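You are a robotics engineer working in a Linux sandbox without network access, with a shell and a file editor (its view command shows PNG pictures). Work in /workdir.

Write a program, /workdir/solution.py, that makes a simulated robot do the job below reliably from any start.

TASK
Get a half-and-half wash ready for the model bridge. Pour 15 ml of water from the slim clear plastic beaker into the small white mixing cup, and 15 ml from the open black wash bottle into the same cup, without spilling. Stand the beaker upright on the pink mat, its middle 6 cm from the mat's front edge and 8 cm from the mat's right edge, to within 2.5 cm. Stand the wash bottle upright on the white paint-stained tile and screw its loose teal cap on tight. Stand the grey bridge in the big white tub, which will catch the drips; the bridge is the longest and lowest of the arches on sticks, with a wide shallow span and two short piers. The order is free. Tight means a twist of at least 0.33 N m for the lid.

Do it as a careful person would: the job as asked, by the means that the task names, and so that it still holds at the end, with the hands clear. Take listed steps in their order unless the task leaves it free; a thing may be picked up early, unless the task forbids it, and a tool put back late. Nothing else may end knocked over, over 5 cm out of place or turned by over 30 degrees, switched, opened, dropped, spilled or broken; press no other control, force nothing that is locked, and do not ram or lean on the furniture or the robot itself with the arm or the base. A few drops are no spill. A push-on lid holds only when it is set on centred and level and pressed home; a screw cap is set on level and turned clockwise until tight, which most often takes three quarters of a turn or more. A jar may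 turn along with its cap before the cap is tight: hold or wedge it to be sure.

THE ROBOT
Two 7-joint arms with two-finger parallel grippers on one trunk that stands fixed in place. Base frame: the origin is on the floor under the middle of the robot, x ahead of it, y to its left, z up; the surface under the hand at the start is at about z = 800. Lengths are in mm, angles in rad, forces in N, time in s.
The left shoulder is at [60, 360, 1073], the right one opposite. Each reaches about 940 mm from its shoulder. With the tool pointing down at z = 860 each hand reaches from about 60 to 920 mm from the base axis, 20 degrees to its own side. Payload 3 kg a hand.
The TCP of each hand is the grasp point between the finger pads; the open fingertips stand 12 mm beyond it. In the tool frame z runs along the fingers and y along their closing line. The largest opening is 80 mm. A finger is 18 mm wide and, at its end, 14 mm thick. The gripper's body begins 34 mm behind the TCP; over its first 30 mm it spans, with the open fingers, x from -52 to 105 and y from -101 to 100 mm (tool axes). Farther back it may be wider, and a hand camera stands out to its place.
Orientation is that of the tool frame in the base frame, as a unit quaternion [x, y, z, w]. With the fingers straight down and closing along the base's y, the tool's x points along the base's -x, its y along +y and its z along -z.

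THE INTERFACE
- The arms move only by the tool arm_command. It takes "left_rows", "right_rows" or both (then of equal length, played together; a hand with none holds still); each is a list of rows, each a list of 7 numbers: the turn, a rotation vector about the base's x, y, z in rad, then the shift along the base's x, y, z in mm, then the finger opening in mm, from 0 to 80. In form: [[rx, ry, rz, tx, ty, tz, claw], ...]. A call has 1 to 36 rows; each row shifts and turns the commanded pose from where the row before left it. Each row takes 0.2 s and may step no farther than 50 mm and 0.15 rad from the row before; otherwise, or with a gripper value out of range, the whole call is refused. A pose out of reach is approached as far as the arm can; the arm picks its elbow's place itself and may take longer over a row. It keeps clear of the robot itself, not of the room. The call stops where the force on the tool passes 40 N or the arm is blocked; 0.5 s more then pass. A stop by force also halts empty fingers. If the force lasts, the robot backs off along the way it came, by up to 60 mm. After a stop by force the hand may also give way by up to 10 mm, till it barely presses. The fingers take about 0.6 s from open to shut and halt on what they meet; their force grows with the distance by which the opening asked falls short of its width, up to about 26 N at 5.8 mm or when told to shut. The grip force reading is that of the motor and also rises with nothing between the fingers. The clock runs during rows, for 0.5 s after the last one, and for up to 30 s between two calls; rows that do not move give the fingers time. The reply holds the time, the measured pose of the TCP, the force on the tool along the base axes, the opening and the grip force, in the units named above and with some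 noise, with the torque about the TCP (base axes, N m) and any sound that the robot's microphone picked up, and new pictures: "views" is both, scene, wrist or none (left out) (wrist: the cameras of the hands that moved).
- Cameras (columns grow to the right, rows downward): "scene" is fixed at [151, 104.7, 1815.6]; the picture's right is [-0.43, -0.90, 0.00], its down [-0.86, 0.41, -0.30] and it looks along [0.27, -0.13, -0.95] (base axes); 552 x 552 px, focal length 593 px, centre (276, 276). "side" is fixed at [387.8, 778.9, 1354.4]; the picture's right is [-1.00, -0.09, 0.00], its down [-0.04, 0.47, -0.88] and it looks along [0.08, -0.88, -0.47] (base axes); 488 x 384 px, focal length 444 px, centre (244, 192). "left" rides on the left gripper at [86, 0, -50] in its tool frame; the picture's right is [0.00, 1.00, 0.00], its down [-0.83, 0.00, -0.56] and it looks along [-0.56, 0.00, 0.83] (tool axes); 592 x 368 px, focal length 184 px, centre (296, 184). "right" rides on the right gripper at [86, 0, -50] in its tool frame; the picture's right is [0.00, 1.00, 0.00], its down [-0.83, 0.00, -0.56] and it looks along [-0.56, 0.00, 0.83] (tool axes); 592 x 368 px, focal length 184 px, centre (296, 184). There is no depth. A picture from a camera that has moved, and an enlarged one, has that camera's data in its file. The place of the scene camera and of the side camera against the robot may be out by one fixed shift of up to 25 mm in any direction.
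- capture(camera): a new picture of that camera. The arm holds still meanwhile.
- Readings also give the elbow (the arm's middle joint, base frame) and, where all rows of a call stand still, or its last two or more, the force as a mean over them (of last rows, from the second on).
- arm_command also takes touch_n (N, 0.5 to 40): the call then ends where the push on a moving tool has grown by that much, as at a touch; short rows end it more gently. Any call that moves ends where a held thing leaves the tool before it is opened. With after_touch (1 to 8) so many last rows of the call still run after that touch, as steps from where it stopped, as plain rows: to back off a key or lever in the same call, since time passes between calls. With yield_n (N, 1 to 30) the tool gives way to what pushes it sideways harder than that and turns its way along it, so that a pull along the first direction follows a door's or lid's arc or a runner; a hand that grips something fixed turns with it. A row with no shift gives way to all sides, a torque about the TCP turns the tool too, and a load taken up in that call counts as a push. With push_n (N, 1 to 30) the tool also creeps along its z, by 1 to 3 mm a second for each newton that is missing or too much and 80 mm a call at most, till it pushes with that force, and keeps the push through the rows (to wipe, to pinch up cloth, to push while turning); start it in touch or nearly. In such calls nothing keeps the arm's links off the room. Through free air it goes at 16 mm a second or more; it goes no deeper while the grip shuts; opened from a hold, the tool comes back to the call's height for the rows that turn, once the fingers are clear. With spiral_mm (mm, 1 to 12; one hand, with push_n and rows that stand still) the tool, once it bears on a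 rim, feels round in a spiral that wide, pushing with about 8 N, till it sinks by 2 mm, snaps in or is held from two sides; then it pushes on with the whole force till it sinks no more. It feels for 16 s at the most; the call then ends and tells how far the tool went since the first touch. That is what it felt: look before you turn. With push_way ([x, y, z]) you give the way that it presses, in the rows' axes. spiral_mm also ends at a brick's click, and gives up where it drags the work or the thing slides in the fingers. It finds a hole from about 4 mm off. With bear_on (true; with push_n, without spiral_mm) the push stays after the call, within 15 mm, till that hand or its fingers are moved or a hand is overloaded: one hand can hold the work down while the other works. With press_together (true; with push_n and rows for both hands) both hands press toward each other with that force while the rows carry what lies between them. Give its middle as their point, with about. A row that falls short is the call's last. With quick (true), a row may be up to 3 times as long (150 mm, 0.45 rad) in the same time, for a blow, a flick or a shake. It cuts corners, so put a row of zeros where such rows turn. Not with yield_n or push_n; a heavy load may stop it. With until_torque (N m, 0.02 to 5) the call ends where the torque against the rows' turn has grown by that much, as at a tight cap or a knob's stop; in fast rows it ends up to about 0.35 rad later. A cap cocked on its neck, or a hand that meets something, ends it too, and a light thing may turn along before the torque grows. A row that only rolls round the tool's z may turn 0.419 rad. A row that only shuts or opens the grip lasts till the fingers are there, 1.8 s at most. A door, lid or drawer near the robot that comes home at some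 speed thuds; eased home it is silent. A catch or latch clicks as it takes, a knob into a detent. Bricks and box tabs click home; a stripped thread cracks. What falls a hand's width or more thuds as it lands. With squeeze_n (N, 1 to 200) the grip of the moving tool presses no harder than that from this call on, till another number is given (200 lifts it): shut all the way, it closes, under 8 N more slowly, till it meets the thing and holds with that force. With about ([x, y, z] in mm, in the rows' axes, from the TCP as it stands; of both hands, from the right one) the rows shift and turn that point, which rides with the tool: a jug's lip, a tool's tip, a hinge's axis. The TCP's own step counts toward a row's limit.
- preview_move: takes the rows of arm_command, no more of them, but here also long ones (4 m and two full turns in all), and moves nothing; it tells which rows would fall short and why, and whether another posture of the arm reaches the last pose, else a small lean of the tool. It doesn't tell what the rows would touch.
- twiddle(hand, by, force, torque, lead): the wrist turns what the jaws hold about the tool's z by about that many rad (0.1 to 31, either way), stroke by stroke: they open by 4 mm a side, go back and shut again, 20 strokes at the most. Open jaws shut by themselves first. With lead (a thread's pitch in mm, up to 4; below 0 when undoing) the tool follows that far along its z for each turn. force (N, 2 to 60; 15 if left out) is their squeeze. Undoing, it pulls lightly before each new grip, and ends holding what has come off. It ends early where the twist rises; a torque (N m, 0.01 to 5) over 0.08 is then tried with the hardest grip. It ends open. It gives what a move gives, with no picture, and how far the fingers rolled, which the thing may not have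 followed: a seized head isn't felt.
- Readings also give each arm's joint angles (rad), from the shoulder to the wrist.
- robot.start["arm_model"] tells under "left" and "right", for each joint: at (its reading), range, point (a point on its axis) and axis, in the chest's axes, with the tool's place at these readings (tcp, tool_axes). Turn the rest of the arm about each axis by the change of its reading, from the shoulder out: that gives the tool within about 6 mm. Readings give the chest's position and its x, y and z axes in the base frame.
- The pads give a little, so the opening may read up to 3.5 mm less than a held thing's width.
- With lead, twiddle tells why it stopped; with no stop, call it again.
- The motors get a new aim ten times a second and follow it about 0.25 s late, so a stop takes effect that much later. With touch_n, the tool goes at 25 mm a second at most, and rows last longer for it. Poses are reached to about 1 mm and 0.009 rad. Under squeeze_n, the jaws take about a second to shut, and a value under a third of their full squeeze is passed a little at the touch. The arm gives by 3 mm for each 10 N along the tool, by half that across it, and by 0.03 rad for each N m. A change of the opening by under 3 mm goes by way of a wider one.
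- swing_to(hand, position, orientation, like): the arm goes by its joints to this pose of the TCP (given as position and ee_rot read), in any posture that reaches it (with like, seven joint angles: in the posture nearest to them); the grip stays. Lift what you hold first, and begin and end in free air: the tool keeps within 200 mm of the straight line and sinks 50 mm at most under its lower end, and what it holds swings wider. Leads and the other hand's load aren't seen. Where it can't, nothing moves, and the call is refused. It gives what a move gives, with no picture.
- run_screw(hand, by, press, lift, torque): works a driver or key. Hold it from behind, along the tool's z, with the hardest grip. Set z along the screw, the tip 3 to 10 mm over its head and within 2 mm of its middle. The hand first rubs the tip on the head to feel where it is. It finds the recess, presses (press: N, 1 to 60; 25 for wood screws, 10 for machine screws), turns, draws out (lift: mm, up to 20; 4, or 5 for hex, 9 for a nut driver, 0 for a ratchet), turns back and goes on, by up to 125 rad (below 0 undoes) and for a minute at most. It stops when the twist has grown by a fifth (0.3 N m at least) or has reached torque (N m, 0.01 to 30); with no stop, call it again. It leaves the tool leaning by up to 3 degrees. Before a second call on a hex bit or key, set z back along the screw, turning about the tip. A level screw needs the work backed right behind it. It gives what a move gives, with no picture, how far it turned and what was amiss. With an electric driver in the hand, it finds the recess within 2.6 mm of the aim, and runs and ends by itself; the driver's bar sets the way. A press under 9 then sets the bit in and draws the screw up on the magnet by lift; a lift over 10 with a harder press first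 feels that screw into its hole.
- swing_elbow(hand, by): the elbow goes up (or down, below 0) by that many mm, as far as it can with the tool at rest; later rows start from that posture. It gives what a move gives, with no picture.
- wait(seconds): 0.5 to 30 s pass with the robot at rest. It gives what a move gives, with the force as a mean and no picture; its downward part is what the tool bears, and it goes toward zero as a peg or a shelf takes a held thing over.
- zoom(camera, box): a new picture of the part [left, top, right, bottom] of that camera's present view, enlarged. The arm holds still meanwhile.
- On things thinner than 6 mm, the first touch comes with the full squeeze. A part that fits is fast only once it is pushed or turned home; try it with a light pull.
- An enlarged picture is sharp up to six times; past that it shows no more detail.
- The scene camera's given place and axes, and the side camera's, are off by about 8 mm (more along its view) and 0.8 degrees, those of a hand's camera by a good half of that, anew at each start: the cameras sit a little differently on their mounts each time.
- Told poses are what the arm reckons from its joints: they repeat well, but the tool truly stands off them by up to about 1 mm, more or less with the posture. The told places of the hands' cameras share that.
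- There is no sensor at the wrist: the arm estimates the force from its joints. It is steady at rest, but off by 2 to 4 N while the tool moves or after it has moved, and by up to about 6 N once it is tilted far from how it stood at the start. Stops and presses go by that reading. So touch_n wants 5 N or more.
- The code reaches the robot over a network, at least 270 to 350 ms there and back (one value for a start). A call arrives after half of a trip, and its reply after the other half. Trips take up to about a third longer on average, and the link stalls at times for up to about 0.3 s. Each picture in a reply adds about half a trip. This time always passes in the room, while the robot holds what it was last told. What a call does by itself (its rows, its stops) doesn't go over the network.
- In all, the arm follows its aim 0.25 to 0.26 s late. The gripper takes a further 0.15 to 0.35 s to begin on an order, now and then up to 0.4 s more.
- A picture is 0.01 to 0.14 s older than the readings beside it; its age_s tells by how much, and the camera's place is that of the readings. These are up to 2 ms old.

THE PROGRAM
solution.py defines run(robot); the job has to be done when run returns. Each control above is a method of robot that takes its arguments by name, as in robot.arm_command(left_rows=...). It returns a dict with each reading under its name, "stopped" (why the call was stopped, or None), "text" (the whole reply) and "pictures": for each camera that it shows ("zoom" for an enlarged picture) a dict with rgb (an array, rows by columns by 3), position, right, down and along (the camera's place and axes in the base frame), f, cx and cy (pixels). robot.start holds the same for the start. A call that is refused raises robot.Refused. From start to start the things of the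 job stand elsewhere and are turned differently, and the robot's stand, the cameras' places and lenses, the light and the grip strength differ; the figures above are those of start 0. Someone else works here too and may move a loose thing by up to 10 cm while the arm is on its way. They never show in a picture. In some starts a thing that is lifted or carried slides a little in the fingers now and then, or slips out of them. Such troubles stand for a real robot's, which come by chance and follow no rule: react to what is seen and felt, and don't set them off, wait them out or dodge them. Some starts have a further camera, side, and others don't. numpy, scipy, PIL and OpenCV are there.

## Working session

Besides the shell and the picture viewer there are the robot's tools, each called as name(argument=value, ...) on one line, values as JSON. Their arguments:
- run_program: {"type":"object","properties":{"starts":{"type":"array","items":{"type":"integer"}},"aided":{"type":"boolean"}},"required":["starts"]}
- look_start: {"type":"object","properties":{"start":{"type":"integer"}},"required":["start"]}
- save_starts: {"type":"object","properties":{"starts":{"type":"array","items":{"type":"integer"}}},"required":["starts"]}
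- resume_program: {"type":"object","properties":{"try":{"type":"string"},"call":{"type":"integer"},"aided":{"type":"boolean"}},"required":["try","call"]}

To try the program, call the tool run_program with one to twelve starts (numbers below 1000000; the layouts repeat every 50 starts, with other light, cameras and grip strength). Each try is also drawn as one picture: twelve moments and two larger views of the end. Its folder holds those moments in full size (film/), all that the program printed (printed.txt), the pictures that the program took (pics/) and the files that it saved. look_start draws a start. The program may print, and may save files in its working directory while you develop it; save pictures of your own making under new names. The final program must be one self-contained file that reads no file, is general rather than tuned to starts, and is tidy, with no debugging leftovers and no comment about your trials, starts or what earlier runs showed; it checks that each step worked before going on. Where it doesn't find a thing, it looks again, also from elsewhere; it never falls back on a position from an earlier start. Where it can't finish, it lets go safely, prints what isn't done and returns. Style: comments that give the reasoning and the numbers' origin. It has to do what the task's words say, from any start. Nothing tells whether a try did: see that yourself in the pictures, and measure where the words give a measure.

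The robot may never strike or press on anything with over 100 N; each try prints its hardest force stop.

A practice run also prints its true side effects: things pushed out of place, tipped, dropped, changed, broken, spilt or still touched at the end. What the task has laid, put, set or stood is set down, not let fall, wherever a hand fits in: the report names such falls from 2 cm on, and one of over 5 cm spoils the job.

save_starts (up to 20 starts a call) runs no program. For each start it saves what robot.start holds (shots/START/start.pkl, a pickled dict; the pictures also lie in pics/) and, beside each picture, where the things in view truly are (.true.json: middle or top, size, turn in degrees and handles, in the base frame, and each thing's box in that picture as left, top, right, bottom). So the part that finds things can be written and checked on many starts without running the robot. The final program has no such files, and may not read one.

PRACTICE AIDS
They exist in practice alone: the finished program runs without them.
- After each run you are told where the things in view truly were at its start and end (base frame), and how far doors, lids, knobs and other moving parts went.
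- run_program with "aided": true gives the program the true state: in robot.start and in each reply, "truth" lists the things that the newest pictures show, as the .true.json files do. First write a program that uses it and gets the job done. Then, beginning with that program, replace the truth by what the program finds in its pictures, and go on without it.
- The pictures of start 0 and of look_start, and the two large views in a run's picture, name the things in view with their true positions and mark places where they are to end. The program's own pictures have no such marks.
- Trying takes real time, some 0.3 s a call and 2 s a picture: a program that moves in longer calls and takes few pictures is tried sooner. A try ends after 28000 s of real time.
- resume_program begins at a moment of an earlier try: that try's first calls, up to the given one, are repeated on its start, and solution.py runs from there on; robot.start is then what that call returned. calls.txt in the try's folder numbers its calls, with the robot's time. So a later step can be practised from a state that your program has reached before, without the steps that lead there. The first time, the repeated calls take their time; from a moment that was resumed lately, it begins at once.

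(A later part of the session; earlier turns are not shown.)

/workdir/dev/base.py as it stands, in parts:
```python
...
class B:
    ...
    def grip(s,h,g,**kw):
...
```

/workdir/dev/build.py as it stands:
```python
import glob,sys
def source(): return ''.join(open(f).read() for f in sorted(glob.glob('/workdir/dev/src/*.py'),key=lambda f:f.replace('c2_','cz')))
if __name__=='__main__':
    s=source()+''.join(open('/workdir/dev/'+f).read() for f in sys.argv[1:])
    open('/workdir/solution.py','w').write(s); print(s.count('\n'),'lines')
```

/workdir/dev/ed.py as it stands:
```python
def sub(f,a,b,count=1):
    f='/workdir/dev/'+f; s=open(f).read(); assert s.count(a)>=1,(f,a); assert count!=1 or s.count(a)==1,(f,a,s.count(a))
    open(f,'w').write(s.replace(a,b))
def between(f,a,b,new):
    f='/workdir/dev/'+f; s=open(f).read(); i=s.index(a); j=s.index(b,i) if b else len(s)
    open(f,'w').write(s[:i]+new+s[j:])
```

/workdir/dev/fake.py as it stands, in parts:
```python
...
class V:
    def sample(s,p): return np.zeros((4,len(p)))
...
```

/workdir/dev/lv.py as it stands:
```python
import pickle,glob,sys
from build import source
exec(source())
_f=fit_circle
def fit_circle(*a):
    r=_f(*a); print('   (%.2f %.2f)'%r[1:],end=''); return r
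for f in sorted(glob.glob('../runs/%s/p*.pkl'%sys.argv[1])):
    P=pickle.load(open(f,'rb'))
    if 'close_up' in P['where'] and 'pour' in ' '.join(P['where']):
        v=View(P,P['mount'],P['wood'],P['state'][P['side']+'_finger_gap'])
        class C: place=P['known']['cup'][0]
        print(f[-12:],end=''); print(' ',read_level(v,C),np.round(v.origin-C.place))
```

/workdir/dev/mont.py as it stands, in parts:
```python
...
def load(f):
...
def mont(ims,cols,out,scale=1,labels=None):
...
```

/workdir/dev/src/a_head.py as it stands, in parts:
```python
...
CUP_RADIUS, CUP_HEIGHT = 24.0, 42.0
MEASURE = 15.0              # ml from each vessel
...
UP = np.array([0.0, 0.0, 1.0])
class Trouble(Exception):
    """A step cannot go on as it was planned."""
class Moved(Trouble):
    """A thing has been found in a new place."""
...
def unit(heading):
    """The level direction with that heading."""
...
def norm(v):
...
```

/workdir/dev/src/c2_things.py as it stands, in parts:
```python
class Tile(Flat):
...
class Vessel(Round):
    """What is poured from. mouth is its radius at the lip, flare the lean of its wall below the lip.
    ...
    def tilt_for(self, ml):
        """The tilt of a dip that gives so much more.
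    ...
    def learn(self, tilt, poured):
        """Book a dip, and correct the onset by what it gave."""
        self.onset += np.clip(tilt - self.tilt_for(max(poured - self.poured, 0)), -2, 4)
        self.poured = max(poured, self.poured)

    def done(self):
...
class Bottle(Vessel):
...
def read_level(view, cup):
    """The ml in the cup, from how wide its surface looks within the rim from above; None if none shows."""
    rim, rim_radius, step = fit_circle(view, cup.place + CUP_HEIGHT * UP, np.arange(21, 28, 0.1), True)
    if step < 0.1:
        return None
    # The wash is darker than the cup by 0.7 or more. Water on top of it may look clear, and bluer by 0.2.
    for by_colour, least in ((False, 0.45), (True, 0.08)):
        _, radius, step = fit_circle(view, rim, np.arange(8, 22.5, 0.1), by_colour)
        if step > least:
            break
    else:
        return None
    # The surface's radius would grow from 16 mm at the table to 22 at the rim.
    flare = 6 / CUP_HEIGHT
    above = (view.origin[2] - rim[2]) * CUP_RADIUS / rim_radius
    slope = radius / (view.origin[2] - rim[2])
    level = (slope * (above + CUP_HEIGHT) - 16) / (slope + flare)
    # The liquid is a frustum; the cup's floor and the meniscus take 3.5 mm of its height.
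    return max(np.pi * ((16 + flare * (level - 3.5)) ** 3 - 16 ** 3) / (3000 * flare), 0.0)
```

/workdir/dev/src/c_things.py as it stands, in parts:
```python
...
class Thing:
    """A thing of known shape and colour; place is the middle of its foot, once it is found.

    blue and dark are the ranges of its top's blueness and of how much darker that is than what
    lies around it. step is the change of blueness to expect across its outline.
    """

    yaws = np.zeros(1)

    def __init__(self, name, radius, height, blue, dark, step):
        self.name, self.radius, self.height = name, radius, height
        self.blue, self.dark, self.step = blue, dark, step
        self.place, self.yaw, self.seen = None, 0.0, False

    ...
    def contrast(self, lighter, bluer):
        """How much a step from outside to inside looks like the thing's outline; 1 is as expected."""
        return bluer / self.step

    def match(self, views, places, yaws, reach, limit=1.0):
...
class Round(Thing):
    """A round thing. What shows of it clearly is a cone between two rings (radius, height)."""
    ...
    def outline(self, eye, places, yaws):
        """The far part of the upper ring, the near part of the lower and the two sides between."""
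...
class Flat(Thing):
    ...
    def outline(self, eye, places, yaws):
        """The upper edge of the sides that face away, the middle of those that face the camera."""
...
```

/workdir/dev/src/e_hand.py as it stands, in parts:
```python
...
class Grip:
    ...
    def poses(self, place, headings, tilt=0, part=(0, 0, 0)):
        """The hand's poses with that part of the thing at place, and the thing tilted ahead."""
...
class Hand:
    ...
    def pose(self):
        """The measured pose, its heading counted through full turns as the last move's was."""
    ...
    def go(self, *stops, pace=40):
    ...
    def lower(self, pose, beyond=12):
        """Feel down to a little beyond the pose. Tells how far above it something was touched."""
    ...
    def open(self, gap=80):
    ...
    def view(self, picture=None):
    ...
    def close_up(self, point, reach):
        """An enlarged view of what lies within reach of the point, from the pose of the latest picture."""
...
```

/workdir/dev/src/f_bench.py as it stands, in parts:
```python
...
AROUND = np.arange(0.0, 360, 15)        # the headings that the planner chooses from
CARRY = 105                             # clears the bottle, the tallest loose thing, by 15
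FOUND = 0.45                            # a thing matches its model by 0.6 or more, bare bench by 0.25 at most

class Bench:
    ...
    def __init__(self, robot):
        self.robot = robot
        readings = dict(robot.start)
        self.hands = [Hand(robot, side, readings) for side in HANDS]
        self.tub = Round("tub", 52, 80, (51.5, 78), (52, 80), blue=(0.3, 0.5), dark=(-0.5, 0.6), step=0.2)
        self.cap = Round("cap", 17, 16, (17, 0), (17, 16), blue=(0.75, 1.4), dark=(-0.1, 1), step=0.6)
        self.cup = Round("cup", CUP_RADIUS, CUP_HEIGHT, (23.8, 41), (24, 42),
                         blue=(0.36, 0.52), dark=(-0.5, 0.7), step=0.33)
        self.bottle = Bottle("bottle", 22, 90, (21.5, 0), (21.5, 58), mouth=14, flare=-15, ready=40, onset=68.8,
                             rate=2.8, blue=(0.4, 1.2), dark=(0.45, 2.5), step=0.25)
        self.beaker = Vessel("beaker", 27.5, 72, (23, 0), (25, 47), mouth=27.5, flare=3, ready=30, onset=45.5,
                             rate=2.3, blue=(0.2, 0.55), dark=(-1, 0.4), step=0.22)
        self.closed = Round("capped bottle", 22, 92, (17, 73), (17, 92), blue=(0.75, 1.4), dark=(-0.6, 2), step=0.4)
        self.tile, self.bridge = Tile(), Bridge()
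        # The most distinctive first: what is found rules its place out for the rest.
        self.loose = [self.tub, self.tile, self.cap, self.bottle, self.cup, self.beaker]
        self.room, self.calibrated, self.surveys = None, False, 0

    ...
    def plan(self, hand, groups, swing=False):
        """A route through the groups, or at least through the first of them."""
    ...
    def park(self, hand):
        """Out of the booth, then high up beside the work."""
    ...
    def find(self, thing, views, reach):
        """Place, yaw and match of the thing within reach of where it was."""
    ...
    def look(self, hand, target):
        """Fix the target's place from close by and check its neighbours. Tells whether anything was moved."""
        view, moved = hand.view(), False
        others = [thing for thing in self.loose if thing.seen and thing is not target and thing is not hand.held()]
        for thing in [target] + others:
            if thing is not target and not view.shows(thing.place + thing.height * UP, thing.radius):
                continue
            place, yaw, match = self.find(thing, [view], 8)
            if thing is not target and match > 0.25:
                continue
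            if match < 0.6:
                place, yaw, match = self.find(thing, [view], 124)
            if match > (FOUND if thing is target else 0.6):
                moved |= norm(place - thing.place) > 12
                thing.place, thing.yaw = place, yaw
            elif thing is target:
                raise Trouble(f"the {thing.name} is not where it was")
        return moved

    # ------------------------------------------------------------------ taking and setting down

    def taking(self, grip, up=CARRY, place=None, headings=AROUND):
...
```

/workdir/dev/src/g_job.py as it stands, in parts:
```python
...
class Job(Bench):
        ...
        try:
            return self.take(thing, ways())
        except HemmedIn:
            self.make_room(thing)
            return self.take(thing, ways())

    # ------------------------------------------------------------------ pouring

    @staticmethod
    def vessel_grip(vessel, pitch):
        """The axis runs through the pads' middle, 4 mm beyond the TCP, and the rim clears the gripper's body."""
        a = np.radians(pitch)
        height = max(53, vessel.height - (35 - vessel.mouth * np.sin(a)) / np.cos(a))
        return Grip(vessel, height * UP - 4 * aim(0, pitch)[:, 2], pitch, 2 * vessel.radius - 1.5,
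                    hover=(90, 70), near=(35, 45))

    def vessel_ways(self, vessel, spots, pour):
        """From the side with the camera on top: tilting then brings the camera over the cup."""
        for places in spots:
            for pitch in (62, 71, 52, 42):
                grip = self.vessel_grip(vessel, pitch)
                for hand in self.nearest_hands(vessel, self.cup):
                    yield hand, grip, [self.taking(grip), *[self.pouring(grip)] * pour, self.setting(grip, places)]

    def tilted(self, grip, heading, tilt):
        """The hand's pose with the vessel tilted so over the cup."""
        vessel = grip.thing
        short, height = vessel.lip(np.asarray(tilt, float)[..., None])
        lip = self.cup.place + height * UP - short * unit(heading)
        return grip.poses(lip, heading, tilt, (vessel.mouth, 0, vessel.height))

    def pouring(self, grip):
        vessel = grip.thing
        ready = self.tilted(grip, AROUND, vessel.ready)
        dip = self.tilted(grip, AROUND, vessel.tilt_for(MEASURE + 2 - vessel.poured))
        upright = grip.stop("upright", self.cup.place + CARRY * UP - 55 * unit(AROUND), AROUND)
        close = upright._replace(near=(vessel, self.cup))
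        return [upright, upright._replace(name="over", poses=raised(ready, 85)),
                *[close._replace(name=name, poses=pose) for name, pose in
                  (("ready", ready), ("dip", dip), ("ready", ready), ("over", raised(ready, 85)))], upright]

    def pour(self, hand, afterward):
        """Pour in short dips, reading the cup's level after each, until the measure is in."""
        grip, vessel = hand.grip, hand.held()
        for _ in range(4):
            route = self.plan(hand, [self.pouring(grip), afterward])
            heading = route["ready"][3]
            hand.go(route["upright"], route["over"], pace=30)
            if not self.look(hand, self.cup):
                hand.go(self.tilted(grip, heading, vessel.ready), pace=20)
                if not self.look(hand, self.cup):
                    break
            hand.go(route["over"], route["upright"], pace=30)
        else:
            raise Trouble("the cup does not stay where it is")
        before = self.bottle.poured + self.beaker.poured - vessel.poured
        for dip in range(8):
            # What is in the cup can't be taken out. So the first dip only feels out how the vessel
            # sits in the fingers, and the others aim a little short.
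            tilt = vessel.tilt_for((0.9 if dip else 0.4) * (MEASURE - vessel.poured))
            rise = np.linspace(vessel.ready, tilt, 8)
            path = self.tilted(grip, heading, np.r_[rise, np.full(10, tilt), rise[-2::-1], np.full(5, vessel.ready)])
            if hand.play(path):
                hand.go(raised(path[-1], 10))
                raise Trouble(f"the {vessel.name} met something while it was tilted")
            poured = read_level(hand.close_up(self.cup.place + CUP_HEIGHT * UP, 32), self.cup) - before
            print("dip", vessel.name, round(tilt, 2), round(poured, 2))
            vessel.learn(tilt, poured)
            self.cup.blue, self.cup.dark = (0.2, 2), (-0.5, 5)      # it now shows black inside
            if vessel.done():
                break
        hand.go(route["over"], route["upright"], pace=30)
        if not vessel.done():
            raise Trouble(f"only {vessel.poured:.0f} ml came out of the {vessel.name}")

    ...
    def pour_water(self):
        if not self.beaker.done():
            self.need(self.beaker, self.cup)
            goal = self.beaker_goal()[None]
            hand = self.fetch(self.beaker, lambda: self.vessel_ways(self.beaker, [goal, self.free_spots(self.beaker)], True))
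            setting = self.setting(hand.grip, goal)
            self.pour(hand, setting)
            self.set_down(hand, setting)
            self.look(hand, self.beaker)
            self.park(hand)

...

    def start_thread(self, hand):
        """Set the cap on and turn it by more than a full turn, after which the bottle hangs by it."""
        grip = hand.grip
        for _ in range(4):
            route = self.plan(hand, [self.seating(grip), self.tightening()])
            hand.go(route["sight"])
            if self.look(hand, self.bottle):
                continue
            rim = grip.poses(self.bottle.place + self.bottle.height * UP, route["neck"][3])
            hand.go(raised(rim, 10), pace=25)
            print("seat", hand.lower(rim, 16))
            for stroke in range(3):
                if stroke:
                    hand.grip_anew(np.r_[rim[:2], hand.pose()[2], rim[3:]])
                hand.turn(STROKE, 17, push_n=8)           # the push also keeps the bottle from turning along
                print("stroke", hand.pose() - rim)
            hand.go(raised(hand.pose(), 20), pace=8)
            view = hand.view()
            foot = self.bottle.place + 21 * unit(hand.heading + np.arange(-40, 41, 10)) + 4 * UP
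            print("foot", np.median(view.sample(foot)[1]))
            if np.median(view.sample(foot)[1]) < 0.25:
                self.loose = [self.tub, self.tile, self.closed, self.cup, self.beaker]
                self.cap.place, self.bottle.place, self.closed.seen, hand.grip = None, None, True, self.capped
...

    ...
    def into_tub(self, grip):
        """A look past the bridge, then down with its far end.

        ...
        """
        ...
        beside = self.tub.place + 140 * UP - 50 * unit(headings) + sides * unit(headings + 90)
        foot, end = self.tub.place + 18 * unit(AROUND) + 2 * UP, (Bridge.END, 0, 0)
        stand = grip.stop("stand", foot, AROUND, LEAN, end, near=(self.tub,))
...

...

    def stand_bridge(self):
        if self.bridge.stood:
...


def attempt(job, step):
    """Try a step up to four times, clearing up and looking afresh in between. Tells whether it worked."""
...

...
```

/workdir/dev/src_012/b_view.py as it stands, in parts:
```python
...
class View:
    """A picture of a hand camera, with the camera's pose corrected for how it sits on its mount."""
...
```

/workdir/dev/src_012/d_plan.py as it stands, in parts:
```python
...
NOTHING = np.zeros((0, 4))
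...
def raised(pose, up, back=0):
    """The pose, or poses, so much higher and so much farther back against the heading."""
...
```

```bash
cd /workdir/dev && cat > e1.py <<'EOF'
from ed import *
between('src/c2_things.py','    # The wash is darker than the cup by 0.7','    # The surface\'s radius would grow','''    # The wash is darker than the rim by 1.6 or more. Under water it may look pale, and only 0.2 bluer.
    light = view.sample(rim + np.array([23, 8, 10, 12])[:, None, None] * unit(np.arange(0, 360, 10)))[0]
    pale = np.median(light[0]) - np.percentile(light[1:], 25) < 1
    _, radius, step = fit_circle(view, rim, np.arange(8, 22.5, 0.1), pale)
    if step < (0.08 if pale else 0.3):
        return None
''')
sub('src/c2_things.py','0)), -2, 4)','0)), -6, 4)')
sub('src/c_things.py','''lies around it. step is the change of blueness to expect across its outline.
''','''lies around it. step is the change of blueness to expect across its outline; for some things
    a change of lightness by shade does as well.
''')
sub('src/c_things.py','blue, dark, step):','blue, dark, step, shade=None):')
sub('src/c_things.py','self.blue, self.dark, self.step = blue, dark, step','self.blue, self.dark, self.step, self.shade = blue, dark, step, shade')
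sub('src/c_things.py','        return bluer / self.step\n','        return np.maximum(bluer / self.step, np.abs(lighter) / self.shade if self.shade else -1)\n')
between('src/f_bench.py','        self.tub = Round(','        self.tile, self.bridge = Tile()','''        self.tub = Round("tub", 52, 80, (51.5, 78), (52, 80), blue=(0.3, 0.5), dark=(-0.5, 0.6), step=0.2, shade=0.8)
        self.cap = Round("cap", 17, 16, (17, 0), (17, 16), blue=(0.75, 1.4), dark=(-0.1, 1), step=0.6, shade=0.8)
        self.cup = Round("cup", CUP_RADIUS, CUP_HEIGHT, (23.8, 41), (24, 42),
                         blue=(0.36, 0.52), dark=(-0.5, 0.7), step=0.33)
        self.bottle = Bottle("bottle", 22, 90, (22, 46), (21, 57), mouth=14, flare=-15, ready=40, onset=68.2,
                             rate=2.8, blue=(0.27, 1.5), dark=(0.35, 3), step=0.3, shade=0.7)
        self.beaker = Vessel("beaker", 27.5, 72, (23, 0), (25, 47), mouth=27.5, flare=3, ready=30, onset=46.8,
                             rate=2.55, blue=(0.2, 0.55), dark=(-1, 0.4), step=0.22)
        self.closed = Round("capped bottle", 22, 92, (17, 73), (17, 92),
                            blue=(0.75, 1.4), dark=(-0.6, 2), step=0.4, shade=0.8)
''')
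between('src/f_bench.py','            place, yaw, match = self.find(thing, [view], 8)','        return moved','''            place, yaw, match = self.find(thing, [view], 8)
            there = match > BARE
            if there and thing is not target:
                continue
            if match < SURE:
                place, yaw, match = self.find(thing, [view], 124)
            shifted = place is None or norm(place - thing.place) > 12
            if match > (FOUND if thing is target and not there else SURE):
                moved |= shifted
                thing.place, thing.yaw = place, yaw
            # Glare may leave a faint match, which does if nothing else around matches better.
            elif thing is target and not there and (shifted or match < 0.1):
                raise Trouble(f"the {thing.name} is not where it was")
''')
sub('src/f_bench.py','FOUND = 0.45                            # a thing matches its model by 0.6 or more, bare bench by 0.25 at most',
 'BARE, FOUND, SURE = 0.25, 0.45, 0.6     # matches: the most of bare bench, the least accepted, a clear view')
sub('src/g_job.py','''            tilt = vessel.tilt_for((0.9 if dip else 0.4) * (MEASURE - vessel.poured))
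''','''            wanted = (0.9 if dip else 0.4) * (MEASURE - vessel.poured)
            tilt = vessel.tilt_for(wanted)
''')
between('src/g_job.py','            poured = read_level(','            if vessel.done():\n                break','''            level = read_level(hand.close_up(self.cup.place + CUP_HEIGHT * UP, 32), self.cup)
            print("dip", vessel.name, round(tilt, 2), level and round(level - before, 2))
            # Where no surface shows, an empty cup has stayed empty; a filled one has got what was aimed at.
            guess = vessel.poured + wanted if before + vessel.poured else 0
            vessel.learn(tilt, guess if level is None else level - before)
            self.cup.blue, self.cup.dark = (0.2, 2), (-0.5, 5)      # it now shows black inside
            if level is None and self.look(hand, self.cup):
                raise Moved("the cup was moved between two dips")
''')
sub('src/g_job.py','''            self.pour(hand, setting)
''','''            self.pour(hand, setting)
            self.beaker.high = (24.7, 39)       # what shows of it is the water, which has sunk by 8 mm
''')
sub('src/g_job.py','''    def start_thread(self, hand):''','''    @staticmethod
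    def seat(hand, rim):
        """Tap round the pose with the cap at the rim's height until the cap sinks over the neck. Gives that pose.

        The neck leaves about 2 mm of play and takes the cap in by 8. The fingers centre the cap
        sideways, so that most of the doubt lies along the heading.
        """
        steps = [(0, 0), (1, 0), (-1, 0), (2, 0), (-2, 0), (0, 1), (0, -1), (3, 0), (-3, 0),
                 (1.5, 1), (1.5, -1), (-1.5, 1), (-1.5, -1)]
        spots = rim + np.pad(2.2 * np.array(steps) @ unit(rim[3] + np.array([0, 90])), ((0, 0), (0, 2)))

        def tap(spot):
            hand.go(np.r_[hand.pose()[:2], rim[2] + 10, rim[3:]], raised(spot, 10), pace=10)
            return hand.lower(spot, 16)

        hand.go(raised(rim, 10), pace=25)
        touches = [hand.lower(rim, 16)]
        while min(touches) > max(0, *touches) - 4.5:
            if len(touches) == len(spots):
                raise Trouble("the cap does not sink over the bottle's neck")
            touches.append(tap(spots[len(touches)]))
        deepest = spots[np.argmin(touches)]
        if touches[-1] > min(touches):
            tap(deepest)
        print("seat", np.round(touches, 1))
        return deepest

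    def start_thread(self, hand):''')
sub('src/g_job.py','''            rim = grip.poses(self.bottle.place + self.bottle.height * UP, route["neck"][3])
            hand.go(raised(rim, 10), pace=25)
            print("seat", hand.lower(rim, 16))
''','''            rim = self.seat(hand, grip.poses(self.bottle.place + self.bottle.height * UP, route["neck"][3]))
''')
sub('src/g_job.py','self.tub.place + 18 * unit(AROUND)','self.tub.place + 15 * unit(AROUND)')
EOF
python3 e1.py && python3 lv.py '015*' | cut -c1-110
cat > pv.py <<'EOF'
import pickle,sys,glob,cv2
from mont import mont
ims=[]
for tag in sys.argv[2:]:
    s,n=tag.split('/'); d=sorted(glob.glob('../runs/*_start%s/p%s.pkl'%(s,n)))[-1]; P=pickle.load(open(d,'rb'))
    ims.append(cv2.resize(P['rgb'][:,:,::-1],(592,368)))
mont(ims,int(sys.argv[1]),'../v/p.png',1,sys.argv[2:])
EOF
grep -n "stand_bridge" ../runs/015_start135/log.txt | tail -12 | cut -c1-60; grep -n "stand_bridge" ../runs/015_start111/log.txt | tail -12 | cut -c1-60
```

```text
103/p039.pkl   (24.05 0.39)   (14.10 0.94)  9.24748072244592 [ -8.   2. 142.]
103/p041.pkl   (24.08 0.39)   (15.10 0.84)  13.455930861987547 [ -8.   2. 143.]
103/p043.pkl   (24.08 0.39)   (15.21 0.82)  14.061419939907598 [ -8.   1. 142.]
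103/p045.pkl   (24.14 0.38)   (15.51 0.83)  15.087414976672328 [ -8.   2. 143.]
103/p067.pkl   (24.06 0.39)   (16.50 0.20)  18.205246483005382 [  6.  -4. 157.]
103/p069.pkl   (24.07 0.39)   (20.36 2.30)  35.428653482971015 [  6.  -2. 156.]
111/p039.pkl   (24.12 0.39)   (14.21 0.90)  8.001138449200432 [ -7.  -4. 155.]
111/p041.pkl   (24.12 0.38)   (15.40 0.89)  13.282173123008118 [ -7.  -4. 155.]
111/p043.pkl   (24.14 0.39)   (15.56 0.90)  13.955212932408392 [ -7.  -3. 155.]
111/p045.pkl   (24.16 0.39)   (15.86 0.92)  15.166649832062836 [ -6.  -4. 156.]
111/p069.pkl   (24.04 0.37)   (16.61 0.20)  18.213895908775097 [ 16.  14. 162.]
111/p071.pkl   (23.96 0.39)   (20.18 2.11)  34.72381040902929 [ 17.  12. 163.]
122/p068.pkl   (24.08 0.41)   (13.83 0.84)  6.898149569503612 [  1.  -9. 151.]
122/p070.pkl   (24.04 0.41)   (15.12 0.72)  12.725207244291909 [  1.  -9. 151.]
122/p072.pkl   (24.09 0.41)   (15.57 0.68)  14.590010539124481 [  1. -10. 151.]
122/p094.pkl   (24.05 0.36)   (16.92 0.19)  19.451061442122647 [  3.  -3. 165.]
122/p096.pkl   (24.09 0.37)   (20.87 2.41)  37.370615433623364 [  2.  -4. 165.]
302:198 stand_bridge/go l 473.3 [618.2, 254.1, 956.0] q [0.0
303:199 stand_bridge/look/picture l  HELD [ 0.   1.6 -0.9] t
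306:200 stand_bridge/go l 477.9 [519.8, 220.6, 1007.4] q [0.
307:201 stand_bridge/picture l  HELD [ 0.2  1.2 -1.2] tilt 5
308:202 stand_bridge/lower l 485.3 [519.8, 219.8, 901.1] q [
309:203 stand_bridge/picture l  HELD [-0.1  0.6  2.9] tilt 5
310:204 stand_bridge/open l 487.6 [519.7, 220.7, 901.1] q [0
311:205 stand_bridge/go l 489.5 [495.6, 207.9, 952.6] q [0.1
312:206 stand_bridge/go l 491.8 [488.6, 202.8, 1032.4] q [0.
313:207 stand_bridge/picture l 
315:208 stand_bridge/park/swing l 495.1 [249.8, 680.7, 1099.
316:-- stand_bridge 208 495.1
446:306 stand_bridge/find_bridge/swing l 711.9 [481.8, 451.7
447:307 stand_bridge/find_bridge/swing l 715.0 [539.1, 191.2
448:308 stand_bridge/find_bridge/picture l 
453:309 stand_bridge/take/swing l 719.7 [499.3, 200.5, 969.9
454:310 stand_bridge/take/go l 723.0 [567.4, 247.6, 881.5] q
457:312 stand_bridge/take/go l 725.1 [595.7, 207.9, 857.7] q
460:314 stand_bridge/take/go l 727.4 [602.4, 198.9, 822.2] q
461:315 stand_bridge/take/shut l 729.6 [602.4, 198.9, 822.3]
462:316 stand_bridge/take/go l 731.8 [601.9, 198.0, 902.3] q
464:317 stand_bridge/go l 738.3 [420.0, 294.8, 954.2] q [-2.
465:318 stand_bridge/look/picture l  HELD [ 1.3  1.2 -0. ] t
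483:-- stand_bridge 330 768.3
```

```bash
cd /workdir/dev && python3 pv.py 3 122/191 122/193 122/197 135/201 135/203 135/207
```

```text
(no output)
```

View /workdir/v/p.png

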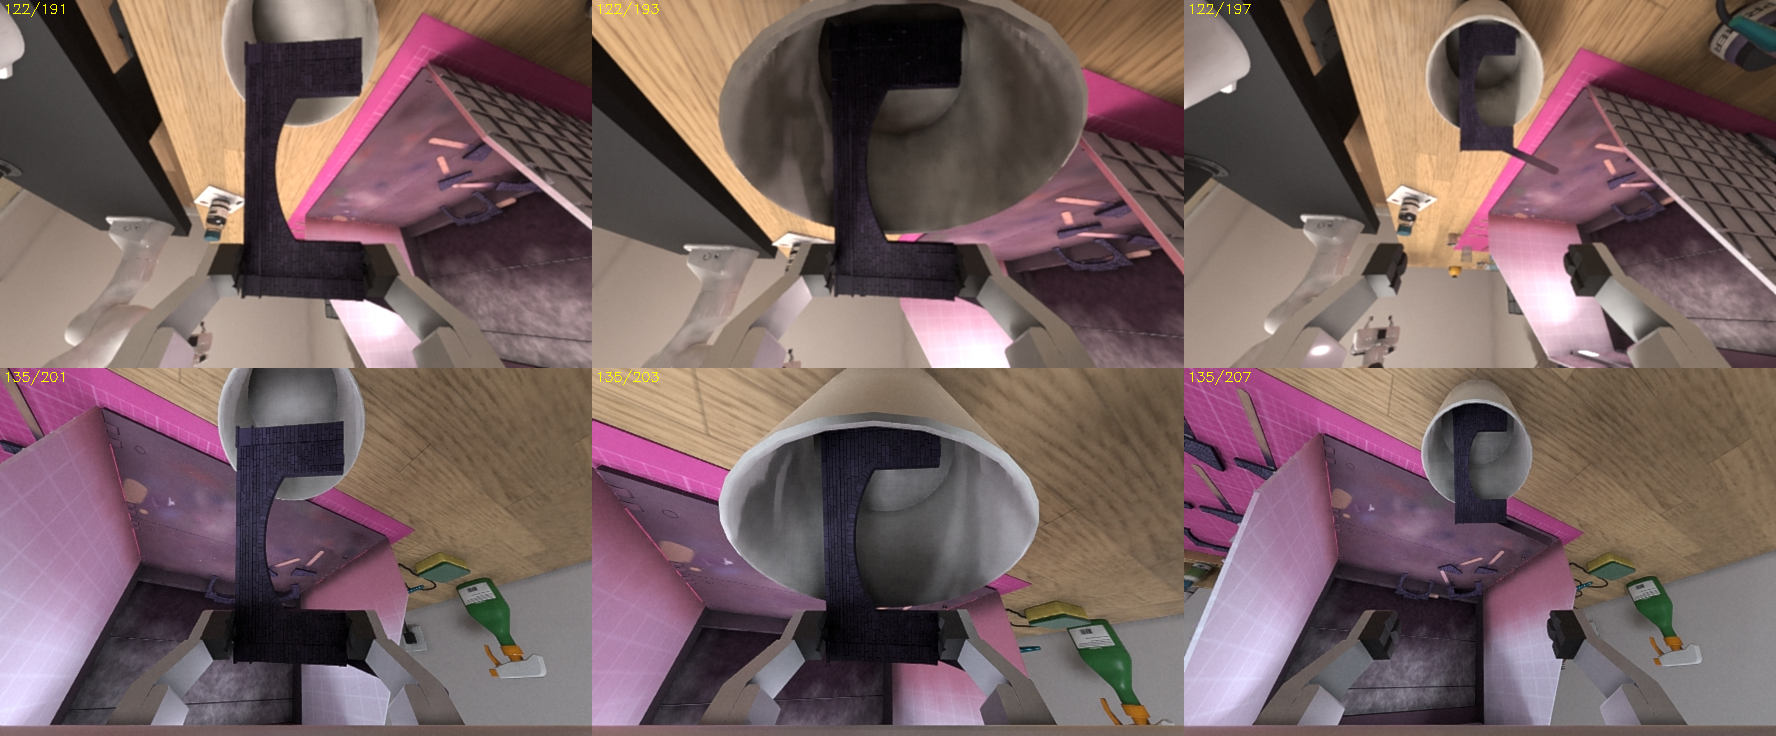

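```bash
cd /workdir/dev && cat > tb.py <<'EOF'
import pickle,glob,sys
from build import source
exec(source())
np.set_printoptions(precision=2,suppress=True,linewidth=170)
for f in sorted(glob.glob('../runs/%s/p*.pkl'%sys.argv[1])):
    P=pickle.load(open(f,'rb'))
    if P['where'][0]!='stand_bridge' or 'take' in P['where'] or 'find_bridge' in P['where']: continue
    s=P['side']; st=P['state']; load=P['grip'][4] if P['grip'] else NOTHING
    v=View(P,P['mount'],P['wood'],st[s+'_finger_gap'],list(zip(st[s+'_position']+load[:,:3]@Rotation.from_quat(st[s+'_ee_rot']).as_matrix().T,load[:,3]-3)))
    for off in ([0,0,0],[40,0,0],[0,-40,0]):
        pts=P['known']['tub'][0]+off+80*UP+np.arange(15,46,10)[:,None,None]*unit(np.arange(0,360,10))
        l,b,p,fr=v.sample(pts); ok=fr>.9
        if ok.any(): print(f[-12:-4] if not any(off) else '',ok.sum(),'%.2f'%np.mean(b[ok]>.2),'%.2f'%np.ptp(np.percentile(l[ok],[15,85])),end=' | ')
    print(P['where'][1])
EOF
python3 tb.py '01[45]*'
```

```text
draw_bridge_out
103/p221 144 1.00 0.56 |  144 0.71 0.66 |  144 0.69 0.37 | look
103/p223 76 1.00 0.94 |  87 0.63 0.56 |  87 0.63 0.73 | view
103/p225 66 1.00 0.94 |  105 0.55 1.01 |  106 0.65 0.97 | view
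103/p229 144 1.00 0.95 |  144 0.60 1.12 |  144 0.58 1.19 | view
draw_bridge_out
111/p185 144 1.00 0.66 |  135 0.65 0.92 |  111 0.94 0.66 | look
111/p228 144 1.00 0.71 |  140 0.69 0.91 |  133 0.83 0.93 | look
111/p273 144 1.00 0.70 |  140 0.62 0.87 |  134 0.82 0.94 | look
111/p318 144 1.00 0.71 |  140 0.67 0.87 |  133 0.80 0.88 | look
draw_bridge_out
122/p189 144 1.00 0.42 |  141 0.57 0.36 |  121 0.83 0.45 | look
122/p191 61 1.00 1.29 |  89 0.42 0.58 |  39 0.79 1.22 | view
122/p193 74 0.99 0.58 |  91 0.92 0.60 |  51 0.75 1.22 | view
122/p197 144 1.00 0.85 |  144 0.60 1.00 |  144 0.73 1.14 | view
draw_bridge_out
135/p199 144 1.00 0.63 |  138 0.67 0.63 |  144 0.57 0.48 | look
135/p201 71 1.00 0.86 |  44 0.98 0.77 |  81 0.57 0.62 | view
135/p203 74 1.00 1.05 |  51 0.92 1.69 |  103 0.81 0.62 | view
135/p207 144 1.00 0.83 |  144 0.99 0.86 |  144 0.65 1.12 | view
```

```bash
cd /workdir/dev && sed -i "s/for off in (\[0,0,0\],\[40,0,0\],\[0,-40,0\])/for off in ([0,0,0],)/; s/'%.2f'%np.ptp(np.percentile(l\[ok\],\[15,85\]))/np.percentile(p[ok],[20,50,80,90]),np.percentile(b[ok],[20,50,80,90]),np.percentile(l[ok],[10,20,50,80])/" tb.py && python3 tb.py '01[45]*'
```

```text
draw_bridge_out
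103/p221 144 1.00 [0.04 0.05 0.07 0.07] [0.34 0.38 0.4  0.43] [4.51 4.8  5.13 5.23] | look
103/p223 76 1.00 [0.05 0.05 0.08 0.27] [0.35 0.4  0.42 0.47] [4.01 4.19 4.79 5.03] | view
103/p225 66 1.00 [0.05 0.08 0.09 0.1 ] [0.32 0.36 0.37 0.38] [3.85 3.98 4.27 4.7 ] | view
103/p229 144 1.00 [0.05 0.07 0.25 0.28] [0.35 0.4  0.55 0.57] [3.64 3.93 4.33 4.74] | view
draw_bridge_out
111/p185 144 1.00 [0.03 0.04 0.05 0.06] [0.33 0.37 0.42 0.43] [4.04 4.23 4.44 4.78] | look
111/p228 144 1.00 [0.03 0.04 0.05 0.06] [0.33 0.35 0.41 0.42] [3.87 4.2  4.4  4.67] | look
111/p273 144 1.00 [0.03 0.04 0.05 0.06] [0.33 0.36 0.41 0.43] [3.83 4.18 4.39 4.69] | look
111/p318 144 1.00 [0.03 0.04 0.05 0.06] [0.33 0.35 0.41 0.43] [3.88 4.2  4.44 4.72] | look
draw_bridge_out
122/p189 144 1.00 [0.03 0.04 0.04 0.05] [0.36 0.37 0.38 0.38] [4.52 4.6  4.78 4.96] | look
122/p191 61 1.00 [0.03 0.04 0.22 0.24] [0.35 0.4  0.45 0.47] [3.74 3.9  4.66 5.05] | view
122/p193 74 0.99 [0.03 0.04 0.07 0.09] [0.31 0.33 0.36 0.37] [3.74 4.02 4.31 4.5 ] | view
122/p197 144 1.00 [0.03 0.05 0.22 0.25] [0.32 0.35 0.53 0.54] [3.75 3.89 4.15 4.53] | view
draw_bridge_out
135/p199 144 1.00 [0.04 0.05 0.06 0.07] [0.35 0.36 0.4  0.41] [4.31 4.59 4.8  5.04] | look
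135/p201 71 1.00 [0.05 0.05 0.09 0.24] [0.38 0.39 0.43 0.58] [3.95 4.22 4.67 4.89] | view
135/p203 74 1.00 [0.04 0.05 0.06 0.11] [0.37 0.39 0.42 0.44] [3.48 4.   4.47 4.73] | view
135/p207 144 1.00 [0.03 0.05 0.23 0.25] [0.39 0.41 0.59 0.6 ] [3.78 3.87 4.43 4.63] | view
```

```bash
cd /workdir/dev && cat > e2.py <<'EOF'
from ed import *
between('src/g_job.py','''        for _ in range(4):
            hand.go(self.plan(hand, self.into_tub(hand.grip))["beside"]''','def attempt(','''        for _ in range(5):
            hand.go(self.plan(hand, self.into_tub(hand.grip))["beside"], pace=30)
            if not self.look(hand, self.tub):
                route = self.plan(hand, self.into_tub(hand.grip)[1:])
                hand.go(route["hang"], pace=30)
                if self.tub_mouth(hand)[0] > 0.85:
                    break
        else:
            raise Trouble("the tub is not under the bridge")
        if hand.lower(route["stand"]) > 15:
            raise Trouble("the bridge does not reach the tub's floor")
        hand.open()
        hand.go(route["leave"], route["away"], pace=20)
        self.bridge.place, self.bridge.stood = self.tub.place, self.tub_mouth(hand)[1] > 0.05
        if not self.bridge.stood:
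            raise Trouble("the bridge did not stay in the tub")
        self.park(hand)


''')
sub('src/g_job.py','''    def stand_bridge(self):''','''    def tub_mouth(self, hand):
        """The shares of the tub's mouth that show other than bench, and that show the bridge's violet grey."""
        rings = np.arange(15, 46, 10)[:, None, None] * unit(np.arange(0, 360, 10))
        _, blue, pink, free = hand.view().sample(self.tub.place + self.tub.height * UP + rings)
        return [(free * part).sum() / max(free.sum(), 1) for part in (blue > 0.2, (blue > 0.3) & (pink > 0.15))]

    def stand_bridge(self):''')
EOF
python3 e2.py && python3 build.py wrap.py && timeout 550 python3 ev.py '015*' bottle,cap,capped,tub 2>&1 | cut -c1-200
```

```text
1589 lines
bottle         far    n  3 m 0.96 e 1.0 | low 135/117:0.28 135/107:0.96 111/027:0.99 | err 111/027:1.8 135/107:0.7 | false 135/107:0.42 111/027:0.08
bottle         near   n 18 m 0.86 e 0.9 | low 135/027:0.35 135/052:0.35 135/102:0.35 | err 122/028:1.8 122/056:1.8 | false 122/058:0.41 122/030:0.41
bottle         survey n 10 m 0.92 e 1.0 | low 103/164:0.77 103/137:0.80 103/023:0.89 | err 111/100:2.3 111/023:1.6 | false 103/164:0.61 135/073:0.37
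cap            far    n  2 m 1.00 e 0.8 | low 103/027:1.00 103/035:1.00 | err 103/035:1.1 103/027:0.4 | false 103/035:0.00 103/027:0.00
cap            near   n 11 m 1.00 e 0.6 | low 103/087:0.90 103/029:1.00 103/085:1.00 | err 103/087:1.9 111/106:1.1 | false 135/125:0.00 135/123:0.00
cap            survey n  8 m 1.00 e 0.8 | low 122/051:0.87 135/048:0.92 111/100:0.99 | err 111/023:1.7 111/100:1.6 | false 135/073:0.00 135/048:0.00
capped bottle  far    n  2 m 0.77 e 1.5 | low 135/168:0.76 111/152:0.78 | err 135/168:1.5 111/152:1.5 | false 135/168:0.00 111/152:0.00
capped bottle  near   n  1 m 0.85 e 1.8 | low 122/156:0.85 | err 122/156:1.8 | false 122/156:0.00
capped bottle  survey n  1 m 0.91 e 1.4 | low 111/214:0.91 | err 111/214:1.4 | false 111/214:0.39
tub            far    n 10 m 0.78 e 1.1 | low 122/197:0.51 103/229:0.54 111/185:0.54 | err 111/318:2.4 111/228:2.1 | false 111/185:0.36 111/228:0.34
tub            survey n 11 m 0.90 e 0.6 | low 111/100:0.71 111/023:0.74 111/214:0.86 | err 122/051:1.2 111/100:1.2 | false 103/164:0.28 135/023:0.26
```

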